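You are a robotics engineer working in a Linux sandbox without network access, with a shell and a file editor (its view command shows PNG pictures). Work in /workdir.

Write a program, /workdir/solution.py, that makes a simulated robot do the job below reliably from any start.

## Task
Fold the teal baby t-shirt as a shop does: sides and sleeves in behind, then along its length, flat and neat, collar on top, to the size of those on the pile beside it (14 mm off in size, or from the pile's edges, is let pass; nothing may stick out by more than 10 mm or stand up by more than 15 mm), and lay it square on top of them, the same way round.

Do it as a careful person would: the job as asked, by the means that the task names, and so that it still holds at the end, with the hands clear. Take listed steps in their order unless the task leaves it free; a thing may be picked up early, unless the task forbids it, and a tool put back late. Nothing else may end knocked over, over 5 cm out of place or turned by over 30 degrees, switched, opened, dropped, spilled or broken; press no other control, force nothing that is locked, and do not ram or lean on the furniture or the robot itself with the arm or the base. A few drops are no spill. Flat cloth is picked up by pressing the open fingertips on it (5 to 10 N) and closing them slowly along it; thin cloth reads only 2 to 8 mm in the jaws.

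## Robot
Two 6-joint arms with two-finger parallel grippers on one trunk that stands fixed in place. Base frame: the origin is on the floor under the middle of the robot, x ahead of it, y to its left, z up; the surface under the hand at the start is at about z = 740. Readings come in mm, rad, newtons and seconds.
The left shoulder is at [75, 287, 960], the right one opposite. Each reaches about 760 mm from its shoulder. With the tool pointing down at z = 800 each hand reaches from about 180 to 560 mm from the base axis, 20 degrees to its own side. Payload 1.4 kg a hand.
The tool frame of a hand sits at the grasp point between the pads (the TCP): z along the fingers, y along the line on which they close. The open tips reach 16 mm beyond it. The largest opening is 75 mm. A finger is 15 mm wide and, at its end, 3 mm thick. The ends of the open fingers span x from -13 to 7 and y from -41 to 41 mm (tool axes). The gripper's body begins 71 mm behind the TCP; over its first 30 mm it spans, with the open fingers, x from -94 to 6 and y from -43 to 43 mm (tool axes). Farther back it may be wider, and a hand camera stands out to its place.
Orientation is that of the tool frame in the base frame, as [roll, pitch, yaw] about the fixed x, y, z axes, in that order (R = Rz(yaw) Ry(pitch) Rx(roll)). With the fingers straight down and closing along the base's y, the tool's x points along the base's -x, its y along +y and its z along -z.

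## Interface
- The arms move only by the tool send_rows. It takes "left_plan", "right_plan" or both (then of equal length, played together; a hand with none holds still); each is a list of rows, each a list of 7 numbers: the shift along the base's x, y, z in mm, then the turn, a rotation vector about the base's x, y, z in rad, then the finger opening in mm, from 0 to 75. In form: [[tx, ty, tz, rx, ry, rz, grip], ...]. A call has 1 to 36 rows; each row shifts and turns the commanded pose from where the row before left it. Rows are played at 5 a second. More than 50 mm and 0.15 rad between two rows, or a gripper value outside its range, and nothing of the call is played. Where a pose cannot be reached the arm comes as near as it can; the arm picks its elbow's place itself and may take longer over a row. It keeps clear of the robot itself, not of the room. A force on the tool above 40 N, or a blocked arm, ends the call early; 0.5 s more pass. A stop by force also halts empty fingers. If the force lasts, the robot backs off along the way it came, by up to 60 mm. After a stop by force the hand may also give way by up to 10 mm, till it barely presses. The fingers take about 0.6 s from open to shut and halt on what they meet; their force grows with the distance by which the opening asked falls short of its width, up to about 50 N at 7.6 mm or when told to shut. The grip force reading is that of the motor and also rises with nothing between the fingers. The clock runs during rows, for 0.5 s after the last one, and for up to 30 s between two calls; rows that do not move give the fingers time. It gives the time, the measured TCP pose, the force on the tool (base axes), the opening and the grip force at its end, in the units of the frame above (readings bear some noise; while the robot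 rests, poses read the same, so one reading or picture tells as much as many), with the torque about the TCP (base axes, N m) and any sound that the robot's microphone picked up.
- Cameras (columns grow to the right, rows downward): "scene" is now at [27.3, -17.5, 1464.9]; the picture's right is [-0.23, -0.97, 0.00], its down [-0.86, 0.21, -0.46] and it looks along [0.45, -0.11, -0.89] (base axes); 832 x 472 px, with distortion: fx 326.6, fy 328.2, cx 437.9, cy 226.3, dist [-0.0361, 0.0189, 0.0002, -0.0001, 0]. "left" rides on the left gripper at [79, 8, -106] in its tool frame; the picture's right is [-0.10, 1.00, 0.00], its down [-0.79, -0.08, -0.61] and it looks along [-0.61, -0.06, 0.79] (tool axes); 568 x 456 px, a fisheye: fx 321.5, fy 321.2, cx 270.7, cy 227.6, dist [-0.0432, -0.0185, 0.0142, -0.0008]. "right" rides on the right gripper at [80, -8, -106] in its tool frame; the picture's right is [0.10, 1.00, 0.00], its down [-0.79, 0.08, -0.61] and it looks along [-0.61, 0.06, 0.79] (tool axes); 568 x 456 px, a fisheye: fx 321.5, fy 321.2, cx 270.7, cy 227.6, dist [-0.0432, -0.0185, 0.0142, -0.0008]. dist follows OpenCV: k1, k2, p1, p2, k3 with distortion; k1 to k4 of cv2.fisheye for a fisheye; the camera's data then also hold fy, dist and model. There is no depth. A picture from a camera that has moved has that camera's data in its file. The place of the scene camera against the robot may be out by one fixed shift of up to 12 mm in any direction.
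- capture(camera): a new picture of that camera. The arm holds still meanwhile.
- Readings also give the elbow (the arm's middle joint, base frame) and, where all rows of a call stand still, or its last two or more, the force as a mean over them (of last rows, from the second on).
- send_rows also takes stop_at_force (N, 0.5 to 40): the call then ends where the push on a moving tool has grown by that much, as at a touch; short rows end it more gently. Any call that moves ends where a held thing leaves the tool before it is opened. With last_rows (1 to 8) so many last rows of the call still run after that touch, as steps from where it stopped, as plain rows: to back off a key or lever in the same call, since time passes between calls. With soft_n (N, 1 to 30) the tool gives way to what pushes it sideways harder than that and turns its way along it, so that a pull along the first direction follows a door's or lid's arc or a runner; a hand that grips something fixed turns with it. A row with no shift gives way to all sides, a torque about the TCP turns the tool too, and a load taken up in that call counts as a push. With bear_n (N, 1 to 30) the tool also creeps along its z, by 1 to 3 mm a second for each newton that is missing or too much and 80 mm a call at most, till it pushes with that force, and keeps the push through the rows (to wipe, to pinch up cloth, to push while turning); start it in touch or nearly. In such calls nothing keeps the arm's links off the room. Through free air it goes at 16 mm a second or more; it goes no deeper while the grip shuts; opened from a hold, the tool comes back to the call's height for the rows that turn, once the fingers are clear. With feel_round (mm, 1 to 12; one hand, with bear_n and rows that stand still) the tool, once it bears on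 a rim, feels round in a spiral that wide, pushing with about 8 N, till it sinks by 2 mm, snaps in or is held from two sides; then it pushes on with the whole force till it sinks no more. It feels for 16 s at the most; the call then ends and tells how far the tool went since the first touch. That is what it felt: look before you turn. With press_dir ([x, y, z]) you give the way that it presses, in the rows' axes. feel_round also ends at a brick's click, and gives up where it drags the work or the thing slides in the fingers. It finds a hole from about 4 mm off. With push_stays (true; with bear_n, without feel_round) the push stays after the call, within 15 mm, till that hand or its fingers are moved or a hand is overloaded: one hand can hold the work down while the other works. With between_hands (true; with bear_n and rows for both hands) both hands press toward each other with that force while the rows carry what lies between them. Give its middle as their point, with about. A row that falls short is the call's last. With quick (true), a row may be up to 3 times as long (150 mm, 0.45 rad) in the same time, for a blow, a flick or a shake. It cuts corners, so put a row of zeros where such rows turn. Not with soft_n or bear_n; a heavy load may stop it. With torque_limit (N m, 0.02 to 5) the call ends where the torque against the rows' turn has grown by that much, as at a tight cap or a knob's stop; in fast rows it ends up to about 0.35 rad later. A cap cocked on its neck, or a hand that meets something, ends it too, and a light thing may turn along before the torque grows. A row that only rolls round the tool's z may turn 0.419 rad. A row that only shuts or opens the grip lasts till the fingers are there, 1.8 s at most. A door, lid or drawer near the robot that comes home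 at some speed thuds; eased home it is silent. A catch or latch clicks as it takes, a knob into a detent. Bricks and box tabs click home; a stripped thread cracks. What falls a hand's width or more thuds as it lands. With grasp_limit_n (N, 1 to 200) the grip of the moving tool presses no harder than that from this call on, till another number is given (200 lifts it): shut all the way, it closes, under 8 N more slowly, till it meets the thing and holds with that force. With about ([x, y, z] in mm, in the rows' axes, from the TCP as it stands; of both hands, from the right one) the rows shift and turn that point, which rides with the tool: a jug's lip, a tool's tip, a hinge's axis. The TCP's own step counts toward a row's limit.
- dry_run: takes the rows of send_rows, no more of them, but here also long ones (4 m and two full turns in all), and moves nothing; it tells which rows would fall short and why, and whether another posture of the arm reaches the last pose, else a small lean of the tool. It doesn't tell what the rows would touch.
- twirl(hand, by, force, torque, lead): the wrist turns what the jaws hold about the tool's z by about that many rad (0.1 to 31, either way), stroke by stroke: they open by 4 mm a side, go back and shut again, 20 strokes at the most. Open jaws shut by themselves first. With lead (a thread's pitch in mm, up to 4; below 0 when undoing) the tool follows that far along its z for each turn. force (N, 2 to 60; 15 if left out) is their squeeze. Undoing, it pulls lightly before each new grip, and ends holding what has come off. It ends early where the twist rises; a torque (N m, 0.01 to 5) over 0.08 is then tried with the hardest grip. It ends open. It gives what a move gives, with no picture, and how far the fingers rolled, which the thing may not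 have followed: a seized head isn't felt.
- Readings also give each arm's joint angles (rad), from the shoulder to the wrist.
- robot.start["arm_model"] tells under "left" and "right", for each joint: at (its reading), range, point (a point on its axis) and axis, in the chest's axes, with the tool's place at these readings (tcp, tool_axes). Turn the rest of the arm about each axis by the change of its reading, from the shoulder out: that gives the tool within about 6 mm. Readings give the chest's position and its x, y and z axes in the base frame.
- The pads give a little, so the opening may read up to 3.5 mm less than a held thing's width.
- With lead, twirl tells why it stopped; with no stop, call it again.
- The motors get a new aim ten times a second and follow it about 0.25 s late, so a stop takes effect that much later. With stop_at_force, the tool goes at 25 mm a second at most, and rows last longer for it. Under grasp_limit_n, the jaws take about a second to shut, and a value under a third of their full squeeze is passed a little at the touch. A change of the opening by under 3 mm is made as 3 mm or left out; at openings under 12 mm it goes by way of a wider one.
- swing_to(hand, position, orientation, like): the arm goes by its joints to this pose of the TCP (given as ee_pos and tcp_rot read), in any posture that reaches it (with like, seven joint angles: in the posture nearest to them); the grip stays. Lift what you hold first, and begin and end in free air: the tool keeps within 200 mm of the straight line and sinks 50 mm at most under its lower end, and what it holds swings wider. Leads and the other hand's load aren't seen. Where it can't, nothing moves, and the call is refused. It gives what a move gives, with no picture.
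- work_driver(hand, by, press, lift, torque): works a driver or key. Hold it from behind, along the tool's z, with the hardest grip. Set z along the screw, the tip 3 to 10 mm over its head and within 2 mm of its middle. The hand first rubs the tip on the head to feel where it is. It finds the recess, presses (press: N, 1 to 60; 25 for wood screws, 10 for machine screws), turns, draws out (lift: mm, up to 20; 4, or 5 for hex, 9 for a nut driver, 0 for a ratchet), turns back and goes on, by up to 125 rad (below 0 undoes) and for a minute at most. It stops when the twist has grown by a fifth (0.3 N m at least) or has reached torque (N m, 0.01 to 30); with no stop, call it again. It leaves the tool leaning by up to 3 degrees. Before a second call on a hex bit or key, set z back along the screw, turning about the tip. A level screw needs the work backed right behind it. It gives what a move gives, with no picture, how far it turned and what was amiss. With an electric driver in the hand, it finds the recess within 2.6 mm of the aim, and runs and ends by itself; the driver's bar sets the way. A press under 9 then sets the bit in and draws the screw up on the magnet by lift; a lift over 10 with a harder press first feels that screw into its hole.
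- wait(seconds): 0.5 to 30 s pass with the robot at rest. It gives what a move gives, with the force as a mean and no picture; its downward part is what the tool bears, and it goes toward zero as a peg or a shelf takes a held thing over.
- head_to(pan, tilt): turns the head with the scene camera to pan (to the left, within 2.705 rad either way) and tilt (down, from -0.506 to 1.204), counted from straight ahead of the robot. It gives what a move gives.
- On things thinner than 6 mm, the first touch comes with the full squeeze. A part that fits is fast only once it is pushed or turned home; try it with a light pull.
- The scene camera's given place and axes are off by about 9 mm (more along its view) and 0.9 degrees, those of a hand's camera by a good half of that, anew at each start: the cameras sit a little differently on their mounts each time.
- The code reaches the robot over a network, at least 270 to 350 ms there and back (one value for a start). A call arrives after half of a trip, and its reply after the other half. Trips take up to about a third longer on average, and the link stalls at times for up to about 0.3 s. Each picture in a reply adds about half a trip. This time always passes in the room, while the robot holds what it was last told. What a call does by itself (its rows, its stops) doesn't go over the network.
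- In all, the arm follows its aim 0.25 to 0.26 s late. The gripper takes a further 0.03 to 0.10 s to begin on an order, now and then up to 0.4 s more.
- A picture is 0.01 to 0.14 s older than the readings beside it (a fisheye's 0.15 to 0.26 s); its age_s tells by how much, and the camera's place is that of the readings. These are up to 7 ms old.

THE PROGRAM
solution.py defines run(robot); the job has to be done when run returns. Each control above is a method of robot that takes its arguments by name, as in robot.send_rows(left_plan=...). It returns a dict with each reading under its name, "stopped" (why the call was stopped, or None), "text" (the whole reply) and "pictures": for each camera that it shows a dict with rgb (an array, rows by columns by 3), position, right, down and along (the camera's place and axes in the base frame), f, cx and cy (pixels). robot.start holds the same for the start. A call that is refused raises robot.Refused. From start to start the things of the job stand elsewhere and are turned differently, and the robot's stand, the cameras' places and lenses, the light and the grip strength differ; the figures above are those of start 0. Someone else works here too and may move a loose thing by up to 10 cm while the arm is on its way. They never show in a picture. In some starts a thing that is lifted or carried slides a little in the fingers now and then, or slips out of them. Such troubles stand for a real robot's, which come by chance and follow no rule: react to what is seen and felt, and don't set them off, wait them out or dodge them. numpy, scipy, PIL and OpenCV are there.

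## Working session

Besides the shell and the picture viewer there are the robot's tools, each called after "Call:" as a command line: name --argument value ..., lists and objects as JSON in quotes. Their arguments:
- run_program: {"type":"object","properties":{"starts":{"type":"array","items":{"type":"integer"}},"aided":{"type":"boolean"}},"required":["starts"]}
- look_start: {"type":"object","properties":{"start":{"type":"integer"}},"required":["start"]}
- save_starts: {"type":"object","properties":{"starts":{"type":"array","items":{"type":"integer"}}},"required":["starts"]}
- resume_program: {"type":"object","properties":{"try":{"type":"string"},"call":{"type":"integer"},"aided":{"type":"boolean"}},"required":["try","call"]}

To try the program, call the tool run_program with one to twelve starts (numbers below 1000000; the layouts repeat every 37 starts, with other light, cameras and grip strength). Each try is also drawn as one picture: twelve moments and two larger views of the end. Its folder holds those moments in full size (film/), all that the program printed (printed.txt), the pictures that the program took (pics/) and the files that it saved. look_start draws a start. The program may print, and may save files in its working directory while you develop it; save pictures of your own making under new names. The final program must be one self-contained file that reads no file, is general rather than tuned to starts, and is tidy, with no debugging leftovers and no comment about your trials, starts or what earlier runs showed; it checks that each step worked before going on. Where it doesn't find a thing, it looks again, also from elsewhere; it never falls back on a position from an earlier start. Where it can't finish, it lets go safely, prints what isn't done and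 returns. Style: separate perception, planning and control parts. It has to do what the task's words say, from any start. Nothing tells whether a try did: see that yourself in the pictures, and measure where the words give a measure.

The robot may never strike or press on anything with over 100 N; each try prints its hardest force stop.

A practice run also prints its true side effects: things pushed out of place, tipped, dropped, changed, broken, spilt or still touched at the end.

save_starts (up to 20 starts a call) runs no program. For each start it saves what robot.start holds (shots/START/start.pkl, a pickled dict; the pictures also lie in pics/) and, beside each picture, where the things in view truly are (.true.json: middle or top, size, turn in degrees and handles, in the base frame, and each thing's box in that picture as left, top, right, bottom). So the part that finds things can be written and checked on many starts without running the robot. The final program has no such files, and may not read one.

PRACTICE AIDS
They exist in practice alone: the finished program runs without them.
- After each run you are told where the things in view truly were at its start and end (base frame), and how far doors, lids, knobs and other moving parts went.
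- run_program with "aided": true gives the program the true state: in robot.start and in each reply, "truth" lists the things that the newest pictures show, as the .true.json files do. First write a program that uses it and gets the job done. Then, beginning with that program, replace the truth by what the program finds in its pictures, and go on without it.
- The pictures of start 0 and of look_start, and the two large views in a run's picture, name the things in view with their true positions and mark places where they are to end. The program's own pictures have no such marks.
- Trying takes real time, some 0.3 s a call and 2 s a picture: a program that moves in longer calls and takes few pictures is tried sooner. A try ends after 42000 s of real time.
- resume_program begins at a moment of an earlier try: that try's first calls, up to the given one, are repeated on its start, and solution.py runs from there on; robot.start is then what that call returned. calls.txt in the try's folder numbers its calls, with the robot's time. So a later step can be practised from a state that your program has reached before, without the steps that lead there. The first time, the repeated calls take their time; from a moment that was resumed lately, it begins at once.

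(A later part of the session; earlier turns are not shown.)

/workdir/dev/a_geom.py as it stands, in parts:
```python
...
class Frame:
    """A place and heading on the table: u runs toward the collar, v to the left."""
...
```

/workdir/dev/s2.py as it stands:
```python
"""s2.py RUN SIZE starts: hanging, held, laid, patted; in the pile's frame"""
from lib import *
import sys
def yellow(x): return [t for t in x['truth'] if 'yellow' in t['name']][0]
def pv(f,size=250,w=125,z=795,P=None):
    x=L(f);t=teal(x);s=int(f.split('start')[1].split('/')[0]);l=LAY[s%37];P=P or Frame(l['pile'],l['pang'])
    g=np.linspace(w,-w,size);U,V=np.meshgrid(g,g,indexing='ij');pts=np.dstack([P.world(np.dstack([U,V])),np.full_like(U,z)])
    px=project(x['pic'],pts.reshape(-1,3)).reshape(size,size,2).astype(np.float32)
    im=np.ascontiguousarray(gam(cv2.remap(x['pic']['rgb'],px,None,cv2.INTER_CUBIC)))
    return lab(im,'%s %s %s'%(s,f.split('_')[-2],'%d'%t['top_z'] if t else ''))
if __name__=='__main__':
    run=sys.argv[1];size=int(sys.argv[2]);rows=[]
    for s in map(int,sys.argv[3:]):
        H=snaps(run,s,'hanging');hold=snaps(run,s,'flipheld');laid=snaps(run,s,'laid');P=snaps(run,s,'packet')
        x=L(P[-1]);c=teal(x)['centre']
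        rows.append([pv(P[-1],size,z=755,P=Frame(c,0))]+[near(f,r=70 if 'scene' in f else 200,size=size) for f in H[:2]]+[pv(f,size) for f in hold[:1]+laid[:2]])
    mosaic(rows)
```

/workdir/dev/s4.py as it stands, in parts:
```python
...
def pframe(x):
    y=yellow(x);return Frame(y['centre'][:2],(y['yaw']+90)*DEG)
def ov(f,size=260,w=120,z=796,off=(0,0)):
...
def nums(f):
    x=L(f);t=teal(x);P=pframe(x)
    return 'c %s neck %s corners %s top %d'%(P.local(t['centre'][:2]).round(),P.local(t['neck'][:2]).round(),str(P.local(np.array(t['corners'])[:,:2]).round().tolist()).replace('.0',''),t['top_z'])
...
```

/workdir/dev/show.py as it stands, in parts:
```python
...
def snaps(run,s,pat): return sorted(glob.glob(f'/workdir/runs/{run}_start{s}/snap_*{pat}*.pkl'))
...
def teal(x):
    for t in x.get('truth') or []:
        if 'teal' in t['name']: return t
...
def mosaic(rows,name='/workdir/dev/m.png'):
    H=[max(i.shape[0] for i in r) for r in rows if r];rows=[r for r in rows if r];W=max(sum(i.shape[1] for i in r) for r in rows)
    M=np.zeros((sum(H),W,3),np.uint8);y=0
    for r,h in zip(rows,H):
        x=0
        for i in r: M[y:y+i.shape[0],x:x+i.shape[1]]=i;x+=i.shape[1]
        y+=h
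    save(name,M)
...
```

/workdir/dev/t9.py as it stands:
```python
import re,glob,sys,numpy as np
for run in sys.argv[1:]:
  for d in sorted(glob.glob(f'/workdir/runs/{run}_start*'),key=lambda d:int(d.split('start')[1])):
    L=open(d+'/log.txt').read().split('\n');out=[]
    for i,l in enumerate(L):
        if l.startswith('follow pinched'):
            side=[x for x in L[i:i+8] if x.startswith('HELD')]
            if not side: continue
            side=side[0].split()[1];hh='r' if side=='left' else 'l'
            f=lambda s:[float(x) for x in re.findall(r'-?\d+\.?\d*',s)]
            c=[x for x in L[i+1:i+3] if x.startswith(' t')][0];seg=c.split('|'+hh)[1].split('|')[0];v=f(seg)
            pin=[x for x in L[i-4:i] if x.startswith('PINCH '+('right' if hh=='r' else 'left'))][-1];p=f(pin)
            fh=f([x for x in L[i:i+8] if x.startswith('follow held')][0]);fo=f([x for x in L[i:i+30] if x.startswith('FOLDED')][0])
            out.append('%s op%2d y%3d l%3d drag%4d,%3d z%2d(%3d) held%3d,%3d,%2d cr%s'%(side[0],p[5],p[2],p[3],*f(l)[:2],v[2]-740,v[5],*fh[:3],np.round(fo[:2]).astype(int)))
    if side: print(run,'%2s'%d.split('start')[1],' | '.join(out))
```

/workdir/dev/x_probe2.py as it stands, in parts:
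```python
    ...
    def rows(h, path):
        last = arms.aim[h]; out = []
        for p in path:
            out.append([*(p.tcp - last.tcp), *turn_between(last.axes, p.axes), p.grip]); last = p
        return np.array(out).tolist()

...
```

Call:
run_program --starts '[0,24,14,27,9,8,5,16,2,30,11,1]' --aided true

```text
start 0: the program ran to its end; ended at 335 s after 153 calls; force stops 0; side effects: none; picture: runs/033_start0/film.png
truly, at the start (base frame, mm): teal baby t-shirt middle [453.0, -36.0, 742.0], its own corners (two of the hem, then the upper outer ends) [[268.0, -168.0, 742.0], [273.0, 101.0, 745.0], [544.0, 171.0, 743.0], [537.0, -247.0, 743.0]], the middle of its top edge [613.0, -39.0, 742.0], 100% lying open; larder left door middle [398.0, -525.0, 998.0], turned to 0.0 degrees (shut 0.0, open 98.0); folded yellow baby t-shirt middle [490.0, 307.0, 770.0], turned -97.0 degrees; folded white baby t-shirt middle [487.0, 304.0, 750.0], turned -100.0 degrees
truly, at the end (base frame, mm): teal baby t-shirt middle [476.0, 313.0, 791.0], its own corners (two of the hem, then the upper outer ends) [[560.0, 352.0, 790.0], [562.0, 267.0, 790.0], [497.0, 351.0, 794.0], [487.0, 267.0, 791.0]], the middle of its top edge [563.0, 301.0, 788.0], 29% lying open; folded yellow baby t-shirt middle [490.0, 307.0, 770.0], turned -97.0 degrees; folded white baby t-shirt middle [487.0, 305.0, 750.0], turned -100.0 degrees; larder left door middle [398.0, -525.0, 998.0], turned to 0.0 degrees (shut 0.0, open 98.0)
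truly, parts that move: larder left door turns from 0 (shut) to 98 (open) degrees: 0 at the start, 0 to 0 on the way, 0 at the end
The shirt is folded and lies on the pile.

start 24: the program ran to its end; ended at 264 s after 118 calls; force stops 0; side effects: none; picture: runs/033_start24/film.png
truly, at the start (base frame, mm): teal baby t-shirt middle [488.0, 102.0, 742.0], its own corners (two of the hem, then the upper outer ends) [[295.0, -18.0, 742.0], [317.0, 250.0, 745.0], [592.0, 303.0, 743.0], [559.0, -114.0, 743.0]], the middle of its top edge [648.0, 89.0, 742.0], 100% lying open; larder left door middle [448.0, -375.0, 998.0], turned to 0.0 degrees (shut 0.0, open 98.0); folded yellow baby t-shirt middle [457.0, 469.0, 770.0], turned -84.0 degrees; folded white baby t-shirt middle [455.0, 475.0, 750.0], turned -86.0 degrees
truly, at the end (base frame, mm): teal baby t-shirt middle [439.0, 470.0, 791.0], its own corners (two of the hem, then the upper outer ends) [[510.0, 510.0, 790.0], [526.0, 440.0, 789.0], [447.0, 497.0, 795.0], [473.0, 435.0, 789.0]], the middle of its top edge [528.0, 477.0, 787.0], 29% lying open; folded yellow baby t-shirt middle [457.0, 470.0, 770.0], turned -84.0 degrees; folded white baby t-shirt middle [455.0, 475.0, 750.0], turned -86.0 degrees
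truly, parts that move: larder left door turns from 0 (shut) to 98 (open) degrees: 0 at the start, 0 to 0 on the way, 0 at the end
The shirt is folded and lies on the pile.

start 14: the program ran to its end; ended at 262 s after 123 calls; force stops 0; side effects: none; picture: runs/033_start14/film.png
truly, at the start (base frame, mm): teal baby t-shirt middle [460.0, -58.0, 742.0], its own corners (two of the hem, then the upper outer ends) [[295.0, -214.0, 742.0], [263.0, 54.0, 745.0], [521.0, 160.0, 743.0], [572.0, -255.0, 743.0]], the middle of its top edge [619.0, -38.0, 742.0], 100% lying open; folded yellow baby t-shirt middle [468.0, 322.0, 770.0], turned -79.0 degrees; folded white baby t-shirt middle [465.0, 330.0, 750.0], turned -81.0 degrees; larder left door middle [398.0, -525.0, 998.0], turned to 0.0 degrees (shut 0.0, open 98.0)
truly, at the end (base frame, mm): teal baby t-shirt middle [447.0, 320.0, 791.0], its own corners (two of the hem, then the upper outer ends) [[516.0, 377.0, 789.0], [534.0, 301.0, 790.0], [459.0, 357.0, 798.0], [477.0, 277.0, 790.0]], the middle of its top edge [535.0, 337.0, 787.0], 29% lying open; folded yellow baby t-shirt middle [467.0, 323.0, 770.0], turned -78.0 degrees; folded white baby t-shirt middle [465.0, 331.0, 750.0], turned -81.0 degrees; larder left door middle [398.0, -525.0, 998.0], turned to 0.0 degrees (shut 0.0, open 98.0)
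truly, parts that move: larder left door turns from 0 (shut) to 98 (open) degrees: 0 at the start, 0 to 0 on the way, 0 at the end
Not done: patting the shirt flat and square (it lies on the pile, but is 15 mm off the pile's size or edges).

start 27: the program ran to its end; ended at 154 s after 72 calls; force stops 0; side effects: none; picture: runs/033_start27/film.png
truly, at the start (base frame, mm): teal baby t-shirt middle [362.0, -53.0, 742.0], its own corners (two of the hem, then the upper outer ends) [[193.0, -204.0, 742.0], [168.0, 64.0, 745.0], [430.0, 163.0, 743.0], [468.0, -253.0, 743.0]], the middle of its top edge [522.0, -38.0, 742.0], 100% lying open; folded yellow baby t-shirt middle [291.0, 287.0, 770.0], turned -86.0 degrees; folded white baby t-shirt middle [290.0, 291.0, 750.0], turned -89.0 degrees; larder left door middle [298.0, -525.0, 998.0], turned to 0.0 degrees (shut 0.0, open 98.0)
truly, at the end (base frame, mm): teal baby t-shirt middle [420.0, -73.0, 746.0], its own corners (two of the hem, then the upper outer ends) [[274.0, -104.0, 759.0], [244.0, -55.0, 754.0], [503.0, -76.0, 765.0], [518.0, -237.0, 748.0]], the middle of its top edge [574.0, -27.0, 742.0], 69% lying open; folded yellow baby t-shirt middle [291.0, 287.0, 770.0], turned -86.0 degrees; folded white baby t-shirt middle [290.0, 291.0, 750.0], turned -89.0 degrees; larder left door middle [298.0, -525.0, 998.0], turned to 0.0 degrees (shut 0.0, open 98.0)
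truly, parts that move: larder left door turns from 0 (shut) to 98 (open) degrees: 0 at the start, 0 to 0 on the way, 0 at the end
Not done: folding in the right side, folding the shirt along its length, laying the shirt face up on the pile, patting the shirt flat and square (the shirt does not lie as it should).

start 9: the program ran to its end; ended at 304 s after 132 calls; force stops 0; side effects: none; picture: runs/033_start9/film.png
truly, at the start (base frame, mm): teal baby t-shirt middle [362.0, 3.0, 742.0], its own corners (two of the hem, then the upper outer ends) [[191.0, -146.0, 742.0], [169.0, 122.0, 745.0], [432.0, 219.0, 743.0], [466.0, -198.0, 743.0]], the middle of its top edge [522.0, 17.0, 742.0], 100% lying open; folded yellow baby t-shirt middle [413.0, 352.0, 770.0], turned -62.0 degrees; folded white baby t-shirt middle [407.0, 356.0, 750.0], turned -64.0 degrees; larder left door middle [298.0, -475.0, 998.0], turned to -0.0 degrees (shut 0.0, open 98.0)
truly, at the end (base frame, mm): teal baby t-shirt middle [391.0, 347.0, 791.0], its own corners (two of the hem, then the upper outer ends) [[450.0, 411.0, 789.0], [485.0, 340.0, 790.0], [384.0, 388.0, 794.0], [429.0, 326.0, 788.0]], the middle of its top edge [469.0, 381.0, 789.0], 28% lying open; folded yellow baby t-shirt middle [410.0, 354.0, 770.0], turned -60.0 degrees; larder left door middle [298.0, -475.0, 998.0], turned to -0.0 degrees (shut 0.0, open 98.0); folded white baby t-shirt middle [404.0, 357.0, 750.0], turned -63.0 degrees
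truly, parts that move: larder left door turns from 0 (shut) to 98 (open) degrees: -0 at the start, -0 to -0 on the way, -0 at the end
Not done: patting the shirt flat and square (it lies on the pile, but is 18 mm off the pile's size or edges).

start 8: the program ran to its end; ended at 254 s after 115 calls; force stops 0; side effects: none; picture: runs/033_start8/film.png
truly, at the start (base frame, mm): teal baby t-shirt middle [411.0, 52.0, 742.0], its own corners (two of the hem, then the upper outer ends) [[229.0, -84.0, 742.0], [228.0, 185.0, 745.0], [497.0, 261.0, 743.0], [499.0, -157.0, 743.0]], the middle of its top edge [571.0, 53.0, 742.0], 100% lying open; folded yellow baby t-shirt middle [362.0, 410.0, 770.0], turned -87.0 degrees; folded white baby t-shirt middle [359.0, 414.0, 750.0], turned -90.0 degrees; larder left door middle [348.0, -425.0, 998.0], turned to 0.0 degrees (shut 0.0, open 98.0)
truly, at the end (base frame, mm): teal baby t-shirt middle [349.0, 411.0, 792.0], its own corners (two of the hem, then the upper outer ends) [[419.0, 451.0, 786.0], [430.0, 364.0, 788.0], [372.0, 454.0, 799.0], [366.0, 367.0, 798.0]], the middle of its top edge [439.0, 404.0, 782.0], 28% lying open; folded yellow baby t-shirt middle [362.0, 410.0, 770.0], turned -87.0 degrees; folded white baby t-shirt middle [359.0, 414.0, 750.0], turned -90.0 degrees; larder left door middle [348.0, -425.0, 998.0], turned to 0.0 degrees (shut 0.0, open 98.0)
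truly, parts that move: larder left door turns from 0 (shut) to 98 (open) degrees: 0 at the start, 0 to 0 on the way, 0 at the end
The shirt is folded and lies on the pile.

start 5: the program ran to its end; ended at 240 s after 110 calls; force stops 0; side effects: none; picture: runs/033_start5/film.png
truly, at the start (base frame, mm): teal baby t-shirt middle [533.0, 102.0, 742.0], its own corners (two of the hem, then the upper outer ends) [[343.0, -22.0, 742.0], [359.0, 246.0, 745.0], [632.0, 305.0, 743.0], [608.0, -112.0, 743.0]], the middle of its top edge [693.0, 92.0, 742.0], 100% lying open; larder left door middle [448.0, -375.0, 998.0], turned to 0.0 degrees (shut 0.0, open 98.0); folded yellow baby t-shirt middle [511.0, 472.0, 770.0], turned -78.0 degrees; folded white baby t-shirt middle [508.0, 480.0, 750.0], turned -80.0 degrees
truly, at the end (base frame, mm): teal baby t-shirt middle [499.0, 471.0, 793.0], its own corners (two of the hem, then the upper outer ends) [[560.0, 517.0, 783.0], [582.0, 447.0, 792.0], [511.0, 493.0, 790.0], [520.0, 429.0, 800.0]], the middle of its top edge [585.0, 483.0, 782.0], 28% lying open; folded yellow baby t-shirt middle [510.0, 472.0, 770.0], turned -78.0 degrees; folded white baby t-shirt middle [507.0, 480.0, 750.0], turned -80.0 degrees
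truly, parts that move: larder left door turns from 0 (shut) to 98 (open) degrees: 0 at the start, 0 to 0 on the way, 0 at the end
The shirt is folded and lies on the pile.

start 16: the program ran to its end; ended at 267 s after 123 calls; force stops 0; side effects: none; picture: runs/033_start16/film.png
truly, at the start (base frame, mm): teal baby t-shirt middle [465.0, 84.0, 742.0], its own corners (two of the hem, then the upper outer ends) [[291.0, -61.0, 742.0], [275.0, 208.0, 745.0], [540.0, 298.0, 743.0], [565.0, -120.0, 743.0]], the middle of its top edge [625.0, 94.0, 742.0], 100% lying open; larder left door middle [398.0, -375.0, 998.0], turned to 0.0 degrees (shut 0.0, open 98.0); folded yellow baby t-shirt middle [492.0, 455.0, 770.0], turned -109.0 degrees; folded white baby t-shirt middle [489.0, 453.0, 750.0], turned -112.0 degrees
truly, at the end (base frame, mm): teal baby t-shirt middle [486.0, 461.0, 791.0], its own corners (two of the hem, then the upper outer ends) [[576.0, 496.0, 789.0], [546.0, 384.0, 787.0], [511.0, 494.0, 794.0], [495.0, 422.0, 788.0]], the middle of its top edge [572.0, 443.0, 790.0], 29% lying open; larder left door middle [398.0, -375.0, 998.0], turned to 0.0 degrees (shut 0.0, open 98.0); folded yellow baby t-shirt middle [492.0, 456.0, 770.0], turned -108.0 degrees; folded white baby t-shirt middle [489.0, 453.0, 750.0], turned -112.0 degrees
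truly, parts that move: larder left door turns from 0 (shut) to 98 (open) degrees: 0 at the start, 0 to 0 on the way, 0 at the end
Not done: patting the shirt flat and square (it lies on the pile, but is 18 mm off the pile's size or edges).

start 2: the program ran to its end; ended at 309 s after 132 calls; force stops 0; side effects: none; picture: runs/033_start2/film.png
truly, at the start (base frame, mm): teal baby t-shirt middle [362.0, -51.0, 742.0], its own corners (two of the hem, then the upper outer ends) [[184.0, -192.0, 742.0], [175.0, 77.0, 745.0], [442.0, 161.0, 743.0], [456.0, -257.0, 743.0]], the middle of its top edge [522.0, -45.0, 742.0], 100% lying open; folded yellow baby t-shirt middle [388.0, 292.0, 770.0], turned -68.0 degrees; folded white baby t-shirt middle [383.0, 299.0, 750.0], turned -71.0 degrees; larder left door middle [298.0, -525.0, 998.0], turned to 0.0 degrees (shut 0.0, open 98.0)
truly, at the end (base frame, mm): teal baby t-shirt middle [404.0, 267.0, 781.0], its own corners (two of the hem, then the upper outer ends) [[406.0, 393.0, 792.0], [474.0, 243.0, 753.0], [455.0, 289.0, 791.0], [418.0, 216.0, 748.0]], the middle of its top edge [502.0, 237.0, 749.0], 32% lying open; folded yellow baby t-shirt middle [372.0, 317.0, 770.0], turned -68.0 degrees; folded white baby t-shirt middle [378.0, 306.0, 750.0], turned -71.0 degrees; larder left door middle [298.0, -525.0, 998.0], turned to 0.0 degrees (shut 0.0, open 98.0)
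truly, parts that move: larder left door turns from 0 (shut) to 98 (open) degrees: 0 at the start, 0 to 0 on the way, 0 at the end
Not done: patting the shirt flat and square (it lies on the pile, but is 56 mm off the pile's size or edges).

start 30: the program ran to its end; ended at 314 s after 144 calls; force stops 0; side effects: none; picture: runs/033_start30/film.png
truly, at the start (base frame, mm): teal baby t-shirt middle [522.0, 39.0, 742.0], its own corners (two of the hem, then the upper outer ends) [[330.0, -82.0, 742.0], [350.0, 186.0, 745.0], [624.0, 241.0, 743.0], [594.0, -176.0, 743.0]], the middle of its top edge [682.0, 27.0, 742.0], 100% lying open; folded yellow baby t-shirt middle [549.0, 410.0, 770.0], turned -95.0 degrees; larder left door middle [448.0, -425.0, 998.0], turned to 0.0 degrees (shut 0.0, open 98.0); folded white baby t-shirt middle [546.0, 409.0, 750.0], turned -98.0 degrees
truly, at the end (base frame, mm): teal baby t-shirt middle [536.0, 388.0, 792.0], its own corners (two of the hem, then the upper outer ends) [[629.0, 368.0, 797.0], [619.0, 335.0, 800.0], [542.0, 446.0, 786.0], [568.0, 386.0, 794.0]], the middle of its top edge [613.0, 430.0, 782.0], 29% lying open; larder left door middle [448.0, -425.0, 998.0], turned to 0.0 degrees (shut 0.0, open 98.0); folded yellow baby t-shirt middle [549.0, 411.0, 770.0], turned -95.0 degrees; folded white baby t-shirt middle [546.0, 409.0, 750.0], turned -98.0 degrees
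truly, parts that move: larder left door turns from 0 (shut) to 98 (open) degrees: 0 at the start, 0 to 0 on the way, 0 at the end
Not done: patting the shirt flat and square (it lies on the pile, but is 29 mm off the pile's size or edges).

start 11: the program ran to its end; ended at 297 s after 131 calls; force stops 0; side effects: none; picture: runs/033_start11/film.png
truly, at the start (base frame, mm): teal baby t-shirt middle [364.0, -22.0, 742.0], its own corners (two of the hem, then the upper outer ends) [[175.0, -148.0, 742.0], [188.0, 121.0, 745.0], [461.0, 182.0, 743.0], [441.0, -235.0, 743.0]], the middle of its top edge [524.0, -30.0, 742.0], 100% lying open; folded yellow baby t-shirt middle [304.0, 364.0, 770.0], turned -104.0 degrees; folded white baby t-shirt middle [301.0, 360.0, 750.0], turned -107.0 degrees; larder left door middle [298.0, -475.0, 998.0], turned to 0.0 degrees (shut 0.0, open 98.0)
truly, at the end (base frame, mm): teal baby t-shirt middle [302.0, 366.0, 791.0], its own corners (two of the hem, then the upper outer ends) [[379.0, 442.0, 781.0], [364.0, 322.0, 790.0], [333.0, 402.0, 791.0], [328.0, 321.0, 790.0]], the middle of its top edge [395.0, 354.0, 780.0], 30% lying open; folded yellow baby t-shirt middle [304.0, 364.0, 770.0], turned -104.0 degrees; folded white baby t-shirt middle [301.0, 360.0, 750.0], turned -107.0 degrees; larder left door middle [298.0, -475.0, 998.0], turned to 0.0 degrees (shut 0.0, open 98.0)
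truly, parts that move: larder left door turns from 0 (shut) to 98 (open) degrees: 0 at the start, 0 to 0 on the way, 0 at the end
The shirt is folded and lies on the pile.

start 1: the program ran to its end; ended at 287 s after 122 calls; force stops 0; side effects: none; picture: runs/033_start1/film.png
truly, at the start (base frame, mm): teal baby t-shirt middle [377.0, 37.0, 742.0], its own corners (two of the hem, then the upper outer ends) [[196.0, -100.0, 742.0], [193.0, 169.0, 745.0], [462.0, 247.0, 743.0], [467.0, -171.0, 743.0]], the middle of its top edge [537.0, 39.0, 742.0], 100% lying open; folded yellow baby t-shirt middle [379.0, 389.0, 770.0], turned -116.0 degrees; folded white baby t-shirt middle [377.0, 391.0, 750.0], turned -118.0 degrees; larder left door middle [348.0, -425.0, 998.0], turned to 0.0 degrees (shut 0.0, open 98.0)
truly, at the end (base frame, mm): teal baby t-shirt middle [387.0, 397.0, 790.0], its own corners (two of the hem, then the upper outer ends) [[471.0, 416.0, 794.0], [465.0, 342.0, 786.0], [406.0, 435.0, 795.0], [402.0, 345.0, 790.0]], the middle of its top edge [473.0, 381.0, 788.0], 27% lying open; folded yellow baby t-shirt middle [379.0, 389.0, 770.0], turned -116.0 degrees; larder left door middle [348.0, -425.0, 998.0], turned to 0.0 degrees (shut 0.0, open 98.0); folded white baby t-shirt middle [377.0, 391.0, 750.0], turned -118.0 degrees
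truly, parts that move: larder left door turns from 0 (shut) to 98 (open) degrees: 0 at the start, 0 to 0 on the way, 0 at the end
Not done: patting the shirt flat and square (it lies on the pile, but is 19 mm off the pile's size or edges).
```

```bash
cd /workdir/dev; for n in 0 24 14 9 8 5 16 2 30 11 1; do echo == $n; awk '/^PILE/{p=1} p' ../runs/033_start$n/log.txt | grep -E "ROLL|HOLDING|LAID|AGAIN|Trace|Error|FINAL|PINCH|PACKET|STOP|REACH" | cut -c1-130 | sed -E 's/PINCH left//; s/yaw.*tilt/t/; s/open.* z/z/; s/PACKET \[[^]]*\] [-0-9.]+/P/' | tr '\n' ';' | sed -E 's/  */ /g'; echo; done
cat > s5.py <<'E'
"""s5.py RUN SIZE starts: beside, first held, last held, laid, patted"""
from s4 import *
run=sys.argv[1];size=int(sys.argv[2]);rows=[]
for s in map(int,sys.argv[3:]):
    hold=[f for f in snaps(run,s,'flipheld') if 'scene' in f];laid=snaps(run,s,'laid');sl=snaps(run,s,'slid')
    x=L(sl[-1]);c=teal(x)['centre'];P=pframe(x)
    rows.append([pv(sl[-1],size,120,755,Frame(c,P.angle))]+[ov(f,size) for f in [hold[0],hold[-1],laid[0],laid[-1]]])
    for f in (hold[0],laid[-1]): print(s,nums(f))
mosaic(rows)
E
python3 s5.py 033 250 0 24 14 9 8 5
```

```text
== 0
P [170.5 150.2];ROLL 22 [ 0. 21. 33.] [ -0. 21. -29.] [ -0. 21. -58.]; 0 7.0 t 33 z 4.5;HOLDING [9.3 0.1] -4.2 [ 3. 56.];HOLDING [1. 2.6] 2.0 [-13. 58.];LAID [-1.4 4.8] 3.3 [172.3 160.2];LAID [-5.2 2.6] 4.8 [173.5 160.5];FINAL [-96.6 -73.2] [85.7 83.7] off 8.3;
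== 24
P [174.7 155.7];ROLL 22 [ 1. 29. 33.] [ -0. 29. -29.] [ -0. 30. -57.]; 0 6.7 t 33 z 5.2;HOLDING [ 5.9 -3.7] -10.5 [ 3. 56.];HOLDING [-1.3 0.8] -3.4 [-17.1 58.6];LAID [-4.4 5.8] -0.9 [175.2 166.7];LAID [-9.7 2.1] 2.1 [179.2 166. ];FINAL [-100. -78.5] [81.6 87.1] off 11.0;
== 14
P [174.7 154.9];ROLL 22 [-4. 35. 33.] [ 0. 34. -29.] [ 0. 34. -58.]; 0 6.3 t 33 z 4.7;HOLDING [ 3.3 -3.8] -13.5 [ 3. 56.];HOLDING [-3.8 -1.1] -7.2 [-17.7 58.5];HOLDING [-5.8 2.1] -4.7 [-21.9 60.5];LAID [-7.7 4.9] -4.0 [181.1 160.1];LAID [-11.8 3.8] -1.7 [182. 160.1];FINAL [-103.6 -78.3] [77.9 82.8] off 14.6;
== 9
P [168.9 153.4];ROLL 22 [-10. 40. 31.] [ 7. 38. -29.] [ 7. 38. -58.]; 0 7.6 t 31 z 4.5;HOLDING [-0.1 -5.6] -11.8 [-12.7 54.2];HOLDING [-5.6 -2.6] -7.1 [-27. 56.3];HOLDING [-6.6 -1.1] -5.9 [-28.7 58.3];LAID [-10.3 3. ] -2.9 [172.5 163.8];LAID [-14.4 2.6] -2.2 [174.9 163.1];FINAL [-103.5 -80.7] [71.3 86.8] off 17.7;
== 8
P [175.1 155.5];ROLL 22 [ 5. 20. 33.] [ 7. 20. -30.] [ 7. 20. -58.]; 0 6.7 t 33 z 5.0;HOLDING [-2.5 -0.4] -1.4 [-12.7 54.2];LAID [-3.7 2. ] -1.7 [169.1 159.7];LAID [-7.7 -1.5] 0.7 [170.5 160.6];FINAL [-93.2 -81. ] [78.2 79.3] off 10.8;
== 5
P [172.3 151.8];ROLL 22 [ 6. 32. 33.] [ 7. 31. -29.] [ 7. 31. -58.]; 0 5.3 t 33 z 5.5;HOLDING [2.2 0. ] 1.1 [-12.7 54.2];LAID [0.7 6. ] -0.1 [171.7 164.3];LAID [-3.6 3.1] 0.6 [169.9 159.9];FINAL [-88.4 -77.4] [81.9 82.2] off 8.1;
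== 16
P [169.7 160.6];ROLL 22 [ 0. 37. 32.] [ 0. 43. -29.] [ 5. 49. -46.]; 0 7.3 t 32 z 5.8;HOLDING [13.5 -6.4] 5.6 [17. 56.];HOLDING [10.9 1.6] 8.0 [ 8. 62.9];HOLDING [8.2 5.4] 7.5 [ 5.1 64.9];LAID [ 2.6 10. ] 11.7 [172.4 171. ];LAID [1.5 5.1] 12.6 [175.4 166. ];FINAL [-98.5 -84.2] [93.3 99.7] off 18.2;
== 2
P [175.4 161.9];ROLL 22 [-7. 40. 31.] [ 0. 38. -30.] [ 0. 38. -58.]; 0 4.9 t 31 z 5.0; 1 3.5 t 31 z 5.0; 2 4.6 t 31 z 3.6;HOLDING [ 22.8 -28. ] -14.6 [17. 56.];HOLDING [19. -8.3] -17.0 [-8. 84.6];HOLDING [ 8.3 -4.2] -11.8 [-33. 86.6];LAID [9.8 3.5] -15.5 [165.1 217.3];LAID [9.9 4. ] -16.3 [164.3 218.5];FINAL [ -93.6 -121.9] [ 81.1 110.4] off 55.5;
== 30
P [173.5 159.1];ROLL 22 [ 2. 37. 32.] [ -0. 39. -29.] [ -0. 43. -56.]; 0 4.0 t 32 z 2.5; 1 3.3 t 32 z 2.7; 2 2.2 t 32 z 2.6;AGAIN the fingers get no hold of the cloth;P [170.6 165.5];ROLL 23 [-1. 36. 33.] [-10. 36. -30.] [ 7. 35. -50.]; 0 5.1 t 33 z 3.3;HOLDING [ 13.3 -13.2] -1.4 [17. 56.];HOLDING [12.8 -5.1] 0.1 [-1.1 71.9];HOLDING [10.8 -1.9] 1.2 [-16.3 78.1];LAID [ 7.5 -7.8] 0.8 [175.5 192.2];LAID [ 5.8 -9.4] 3.5 [183.2 192. ];FINAL [ -86.5 -104.3] [98.8 87. ] off 29.0;
== 11
P [181.8 160.2];ROLL 22 [ 10. -15. 30.] [ -1. -8. -29.] [-11. 7. -39.]; 0 6.8 t 30 z 5.4;HOLDING [11.4 -6. ] 0.8 [-6. 56.];HOLDING [6.2 3.1] 6.5 [-18.6 63.5];HOLDING [5.4 5.6] 6.5 [-17.6 65.5];LAID [3.9 9.1] 6.9 [176.1 176.3];LAID [3.1 2.2] 8.0 [177.6 164.8];FINAL [-93.2 -80.2] [98.4 88.9] off 9.4;
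== 1
P [177.6 151.3];ROLL 22 [ 7. -10. 31.] [ -1. -2. -28.] [-12. 17. -29.]; 0 6.7 t 31 z 6.3;HOLDING [20.1 10.3] 15.5 [-6. 56.];HOLDING [18.4 12.4] 16.7 [-14.3 58. ];HOLDING [15.2 14.2] 16.8 [-19. 60.];LAID [11. 12.8] 17.0 [177.6 152.3];LAID [ 9.6 10.3] 17.9 [174.6 150.2];FINAL [-93.2 -78.4] [107.5 99.3] off 18.5;
0 c [-7.  3.] neck [80. -5.] corners [[71, -83], [62, 90], [-75, 77], [-85, -63]] top 819
0 c [-15.   4.] neck [73.  3.] corners [[70, -75], [52, 94], [-95, 70], [-85, -71]] top 809
24 c [-7. -1.] neck [ 78. -15.] corners [[64, -92], [68, 74], [-58, 77], [-91, -54]] top 828
24 c [-18.   2.] neck [71. -0.] corners [[-90, -66], [66, -79], [50, 91], [-92, 71]] top 816
14 c [-10.  -3.] neck [ 75. -20.] corners [[60, -97], [79, 50], [-56, 81], [-97, -53]] top 828
14 c [-20.   1.] neck [69. -0.] corners [[-96, -64], [62, -79], [55, 79], [-88, 77]] top 813
9 c [-14.  -1.] neck [ 68. -17.] corners [[-99, -50], [52, -94], [69, 59], [-59, 83]] top 820
9 c [-20.   3.] neck [65. -6.] corners [[-102, -57], [56, -88], [60, 73], [-82, 84]] top 810
8 c [-12.   1.] neck [68. -9.] corners [[-87, -67], [74, -78], [63, 69], [-75, 69]] top 830
8 c [-13.   2.] neck [ 77. -10.] corners [[-88, -68], [72, -80], [68, 68], [-83, 76]] top 812
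5 c [-11.   1.] neck [73. -2.] corners [[-80, -68], [68, -80], [63, 74], [-69, 76]] top 826
5 c [-11.   1.] neck [76. -5.] corners [[-77, -69], [68, -80], [72, 64], [-78, 79]] top 811
```

View /workdir/dev/m.png

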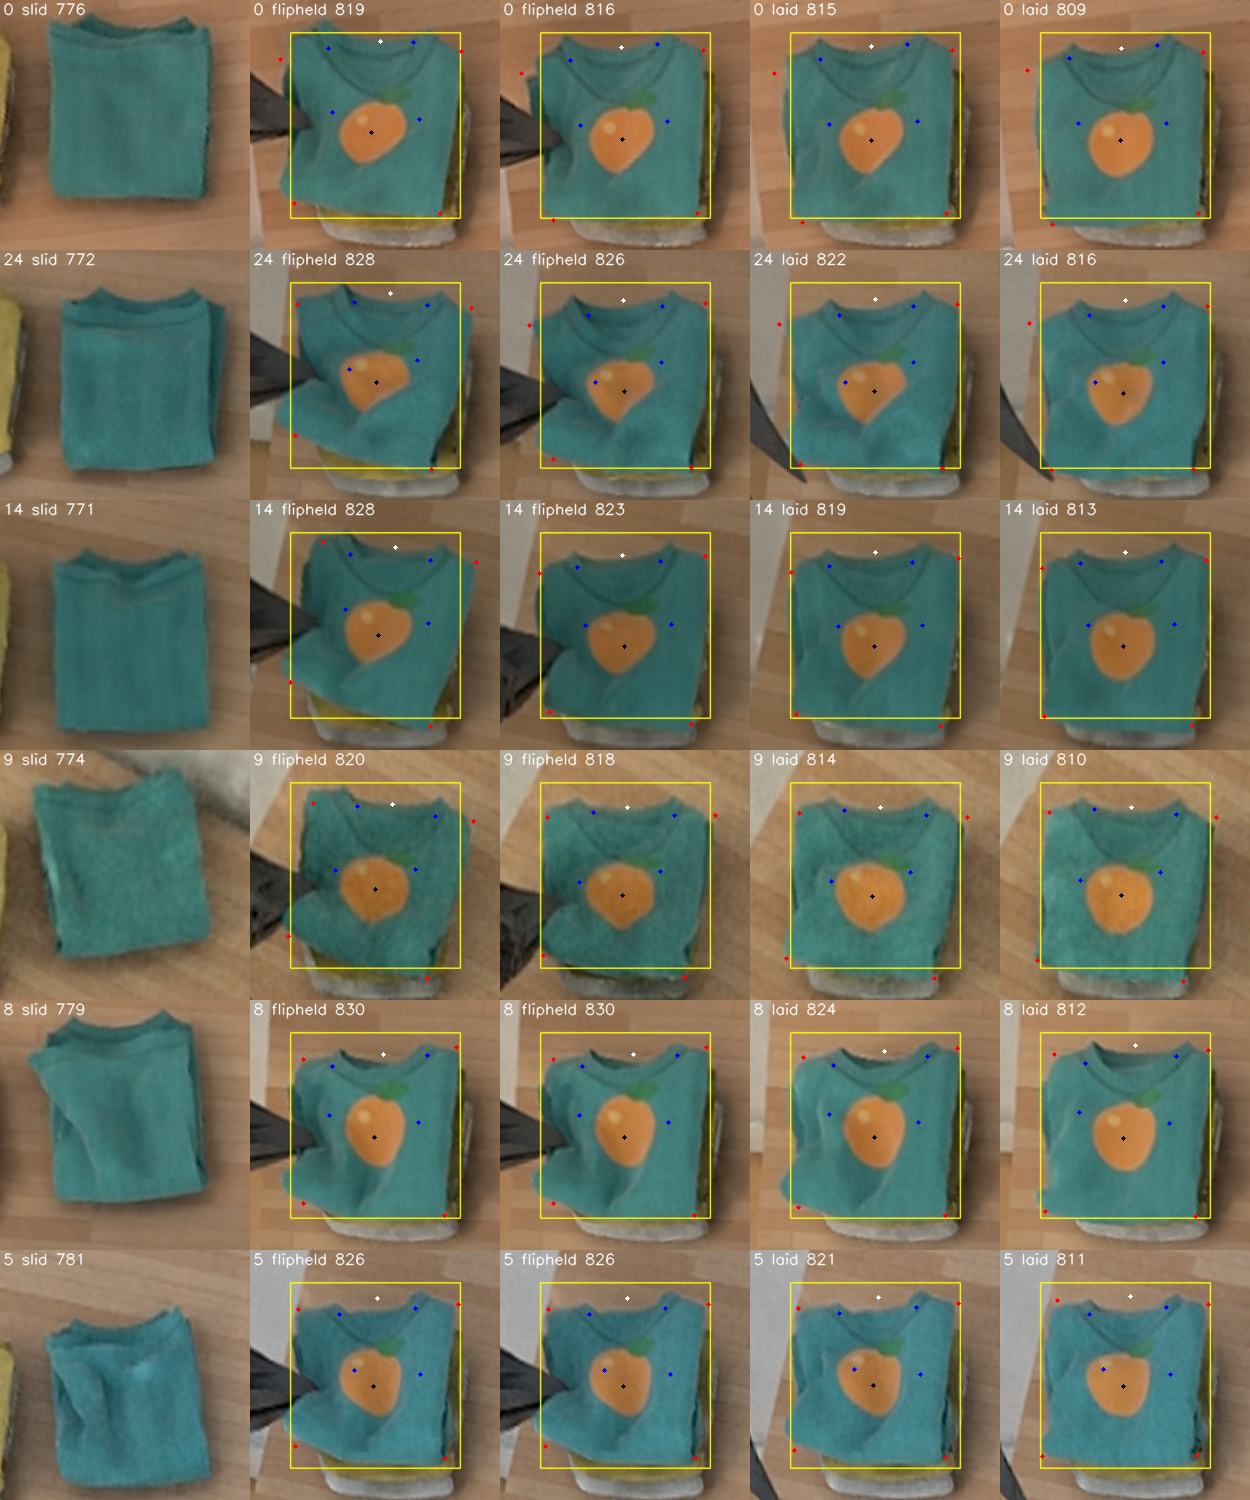

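```bash
cd /workdir/dev; python3 s5.py 033 250 16 2 30 11 1; python3 t9.py 033 2>&1 | sed -E 's/ +/ /g'; awk '/FOLDED left/{p=1} p' ../runs/033_start27/log.txt | head -24 | cut -c1-210 | sed -E 's/ +/ /g'
```

```text
16 c [-0. -9.] neck [86. -5.] corners [[87, -83], [92, 41], [-71, 58], [-69, -78]] top 826
16 c [-7.  3.] neck [80. 12.] corners [[84, -64], [47, 93], [-93, 66], [-72, -72]] top 812
2 c [ 23. -67.] neck [  95. -158.] corners [[95, -158], [89, 34], [-6, 52], [-75, -90]] top 809
2 c [ 11. -58.] neck [  91. -123.] corners [[-77, -95], [92, -155], [47, 85], [-44, 58]] top 808
30 c [ -3. -33.] neck [ 80. -14.] corners [[80, -91], [62, 63], [-67, 29], [-81, -94]] top 823
30 c [-11. -24.] neck [62. 25.] corners [[70, -93], [58, 72], [-73, 49], [-74, -100]] top 818
11 c [ 3. -9.] neck [93. -5.] corners [[93, -82], [72, 66], [-70, 61], [-73, -85]] top 828
11 c [-2.  1.] neck [91. 12.] corners [[95, -66], [68, 84], [-86, 65], [-71, -80]] top 811
1 c [9. 6.] neck [94. 31.] corners [[115, -35], [74, 69], [-77, 56], [-41, -78]] top 843
1 c [ 4. 11.] neck [88. 34.] corners [[108, -32], [51, 110], [-89, 55], [-41, -77]] top 810
033 0 l op28 y 13 l -3 drag -1, 3 z19( 0) held 0, 0, 0 cr[73 73] | r op40 y-36 l 9 drag -8,-10 z18( -1) held -1, 0, 0 cr[81 74]
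033 1 l op39 y 46 l 8 drag -7, 4 z18( 0) held -3, -3, 1 cr[72 73] | r op39 y-54 l 2 drag -3,-11 z20( 1) held 0, 2, 0 cr[75 70]
033 2 l op39 y 54 l -2 drag -5, 0 z19( 0) held 1, 3, 0 cr[72 73] | r op39 y-64 l 20 drag -6, -9 z17( -2) held -7, 16,-4 cr[82 67]
033 5 l op33 y 28 l 40 drag -2, 19 z 9( -9) held 0, 0, 0 cr[68 74] | r op32 y-31 l 18 drag -1, -6 z22( 2) held 0, 2, 0 cr[81 70]
033 8 l op39 y 51 l 12 drag -7, 1 z17( -2) held -2, 0, 0 cr[71 72] | r op39 y-57 l 21 drag -4,-17 z21( 2) held 0, 0, 0 cr[81 73]
033 9 l op28 y 22 l 0 drag -5, 4 z19( 0) held -1, -1, 0 cr[75 73] | r op39 y-45 l 18 drag -2,-24 z17( -1) held 1, -3, 0 cr[76 76]
033 11 l op39 y 56 l 25 drag -4, 9 z21( 1) held -4, -6, 1 cr[75 76] | r op39 y-67 l 30 drag -6,-27 z18( -1) held 9, 9,-2 cr[70 72]
033 14 l op31 y 32 l -4 drag -3, 5 z19( 0) held 0, 0, 0 cr[72 75] | r op39 y-46 l 39 drag -6,-13 z 8(-10) held 0, 3,-1 cr[80 73]
033 16 l op38 y 44 l 20 drag -5, 10 z19( 0) held 0, 0, 0 cr[76 74] | r op38 y-36 l 12 drag -3, -2 z20( 1) held -2, 0, 0 cr[78 73]
033 24 l op35 y 29 l 37 drag -4, 13 z12( -7) held -2, -5, 1 cr[78 72] | r op32 y-30 l 19 drag -5,-10 z22( 2) held 1, 5,-1 cr[68 77]
033 27 l op39 y 55 l 6 drag -4, -2 z20( 0) held 0, 4, 0 cr[74 71] | r op39 y-50 l 20 drag -5,-20 z18( 0) held 0, 1, 0 cr[ 84 204]
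033 30 l op29 y 13 l 33 drag 0, 11 z13( -5) held -3, -7, 1 cr[77 74] | r op32 y-30 l 23 drag -1, -8 z20( 0) held 0, 1, 0 cr[73 76]
FOLDED left [74.2 71.3] max 74.8
 TRUE locate [[428, -67, 744], 766, [585, -21, 742]] pile [291, 287, 4]
locate [ 0. -0.1] 7.2 100
 t118.8 w905 n20 |r tip [ 512 -234 772] err [-0.6 1.6 1.8] r[ 0 0 -0] F [-2 -1 3] op 35.2 |l tip [ 266 -192 772] err [ 0.2 -0.2 2.9] r[-0 -0 1] F [ 1 -2 2] op 40.5 
unmoved 100 465
 t121.1 w917 n5 |r tip [ 512 -235 756] err [-0.6 0.8 2.4] r[ 0 0 -0] F [-0 0 3] op 35.2 |l tip [ 265 -191 755] err [-0.3 0.7 1.8] r[ 0 -0 0] F [-0 -2 0] op 40.5 
 t125.7 w964 n20 stop |r tip [ 526 -232 739] err [13.7 3.8 13 ] r[ 1 -3 -0] F [-2 -1 12] op 35.2 
touch right False -18.0
 t128.3 w1017 n20 stop |l tip [ 266 -192 750] err [ 0.4 0.2 24.9] r[-0 -0 0] F [ 0 -0 3] op 40.5 touch
touch left True 6.9
 t131.6 w1086 n13 bear |r tip [ 535 -219 740] err [21.3 2.7 -3.6] r[ 1 -5 0] F [-4 -2 8] op 1.8 |l tip [ 277 -187 741] err [-1 -4.9 -1.5] r[-1 0 -0] F [-1 -4 9] op 2.0 
PINCH right 0 1.8 yaw -5 lean 36 tilt 0 open 35.0 z 0.3
PINCH left 0 2.0 yaw -50 lean 20 tilt 0 open 39.0 z 1.3
follow pinched [ -5.8 -20.4] 3.7 100
 t137.8 w1207 n21 |r tip [499 -15 758] err [13.8 4.1 -1.3] r[ 3 -2 -1] F [-2 -3 2] op 0.0 |l tip [ 271 -121 758] err [-0.9 -0.1 -0.8] r[-0 0 -1] F [ 2 -2 0] op 2.0 
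CARRY STOPPED 19 20
 t138.9 w1222 n2 |r tip [499 -15 758] err [13.8 4.1 -1.3] r[ 3 -2 -1] F [-3 -2 1] op 0.0 |l tip [ 271 -121 758] err [-1 0 -0.8] r[-0 0 -1] F [ 1 -2 -0] op 2.0 
 TRUE held [[422, -73, 745], 768, [576, -25, 742]] pile [291, 287, 4]
follow held [-0.8 1.8] -0.8 100
HELD right wish [73.8 74.7] excess [9.8 nan] [0.0, 2.0]
 t141.4 w1288 n5 |l tip [267 -97 757] err [-0 0.6 -2.2] r[ 0 -0 -0] F [ 0 -6 -2] op 2.0 |r tip [495 9 758] err [14.8 5 -1.4] r[ 3 -3 -1] F [-7 -5 0] op 0.0 
 t146.8 w1333 n23 |r tip [ 211 -215 982] err [13.1 5 -3 ] r[ 1 -3 -0] F [-0 1 -2] op 40.2 |l tip [266 420 964] err [ 0.6 -0.5 -1 ] r[-0 -0 0] F [-4 -3 -2] op 40.2 
 TRUE folded [[420, -73, 746], 768, [574, -27, 742]] pile [291, 287, 4]
follow folded [-1.3 0.6] -0.2 96
```

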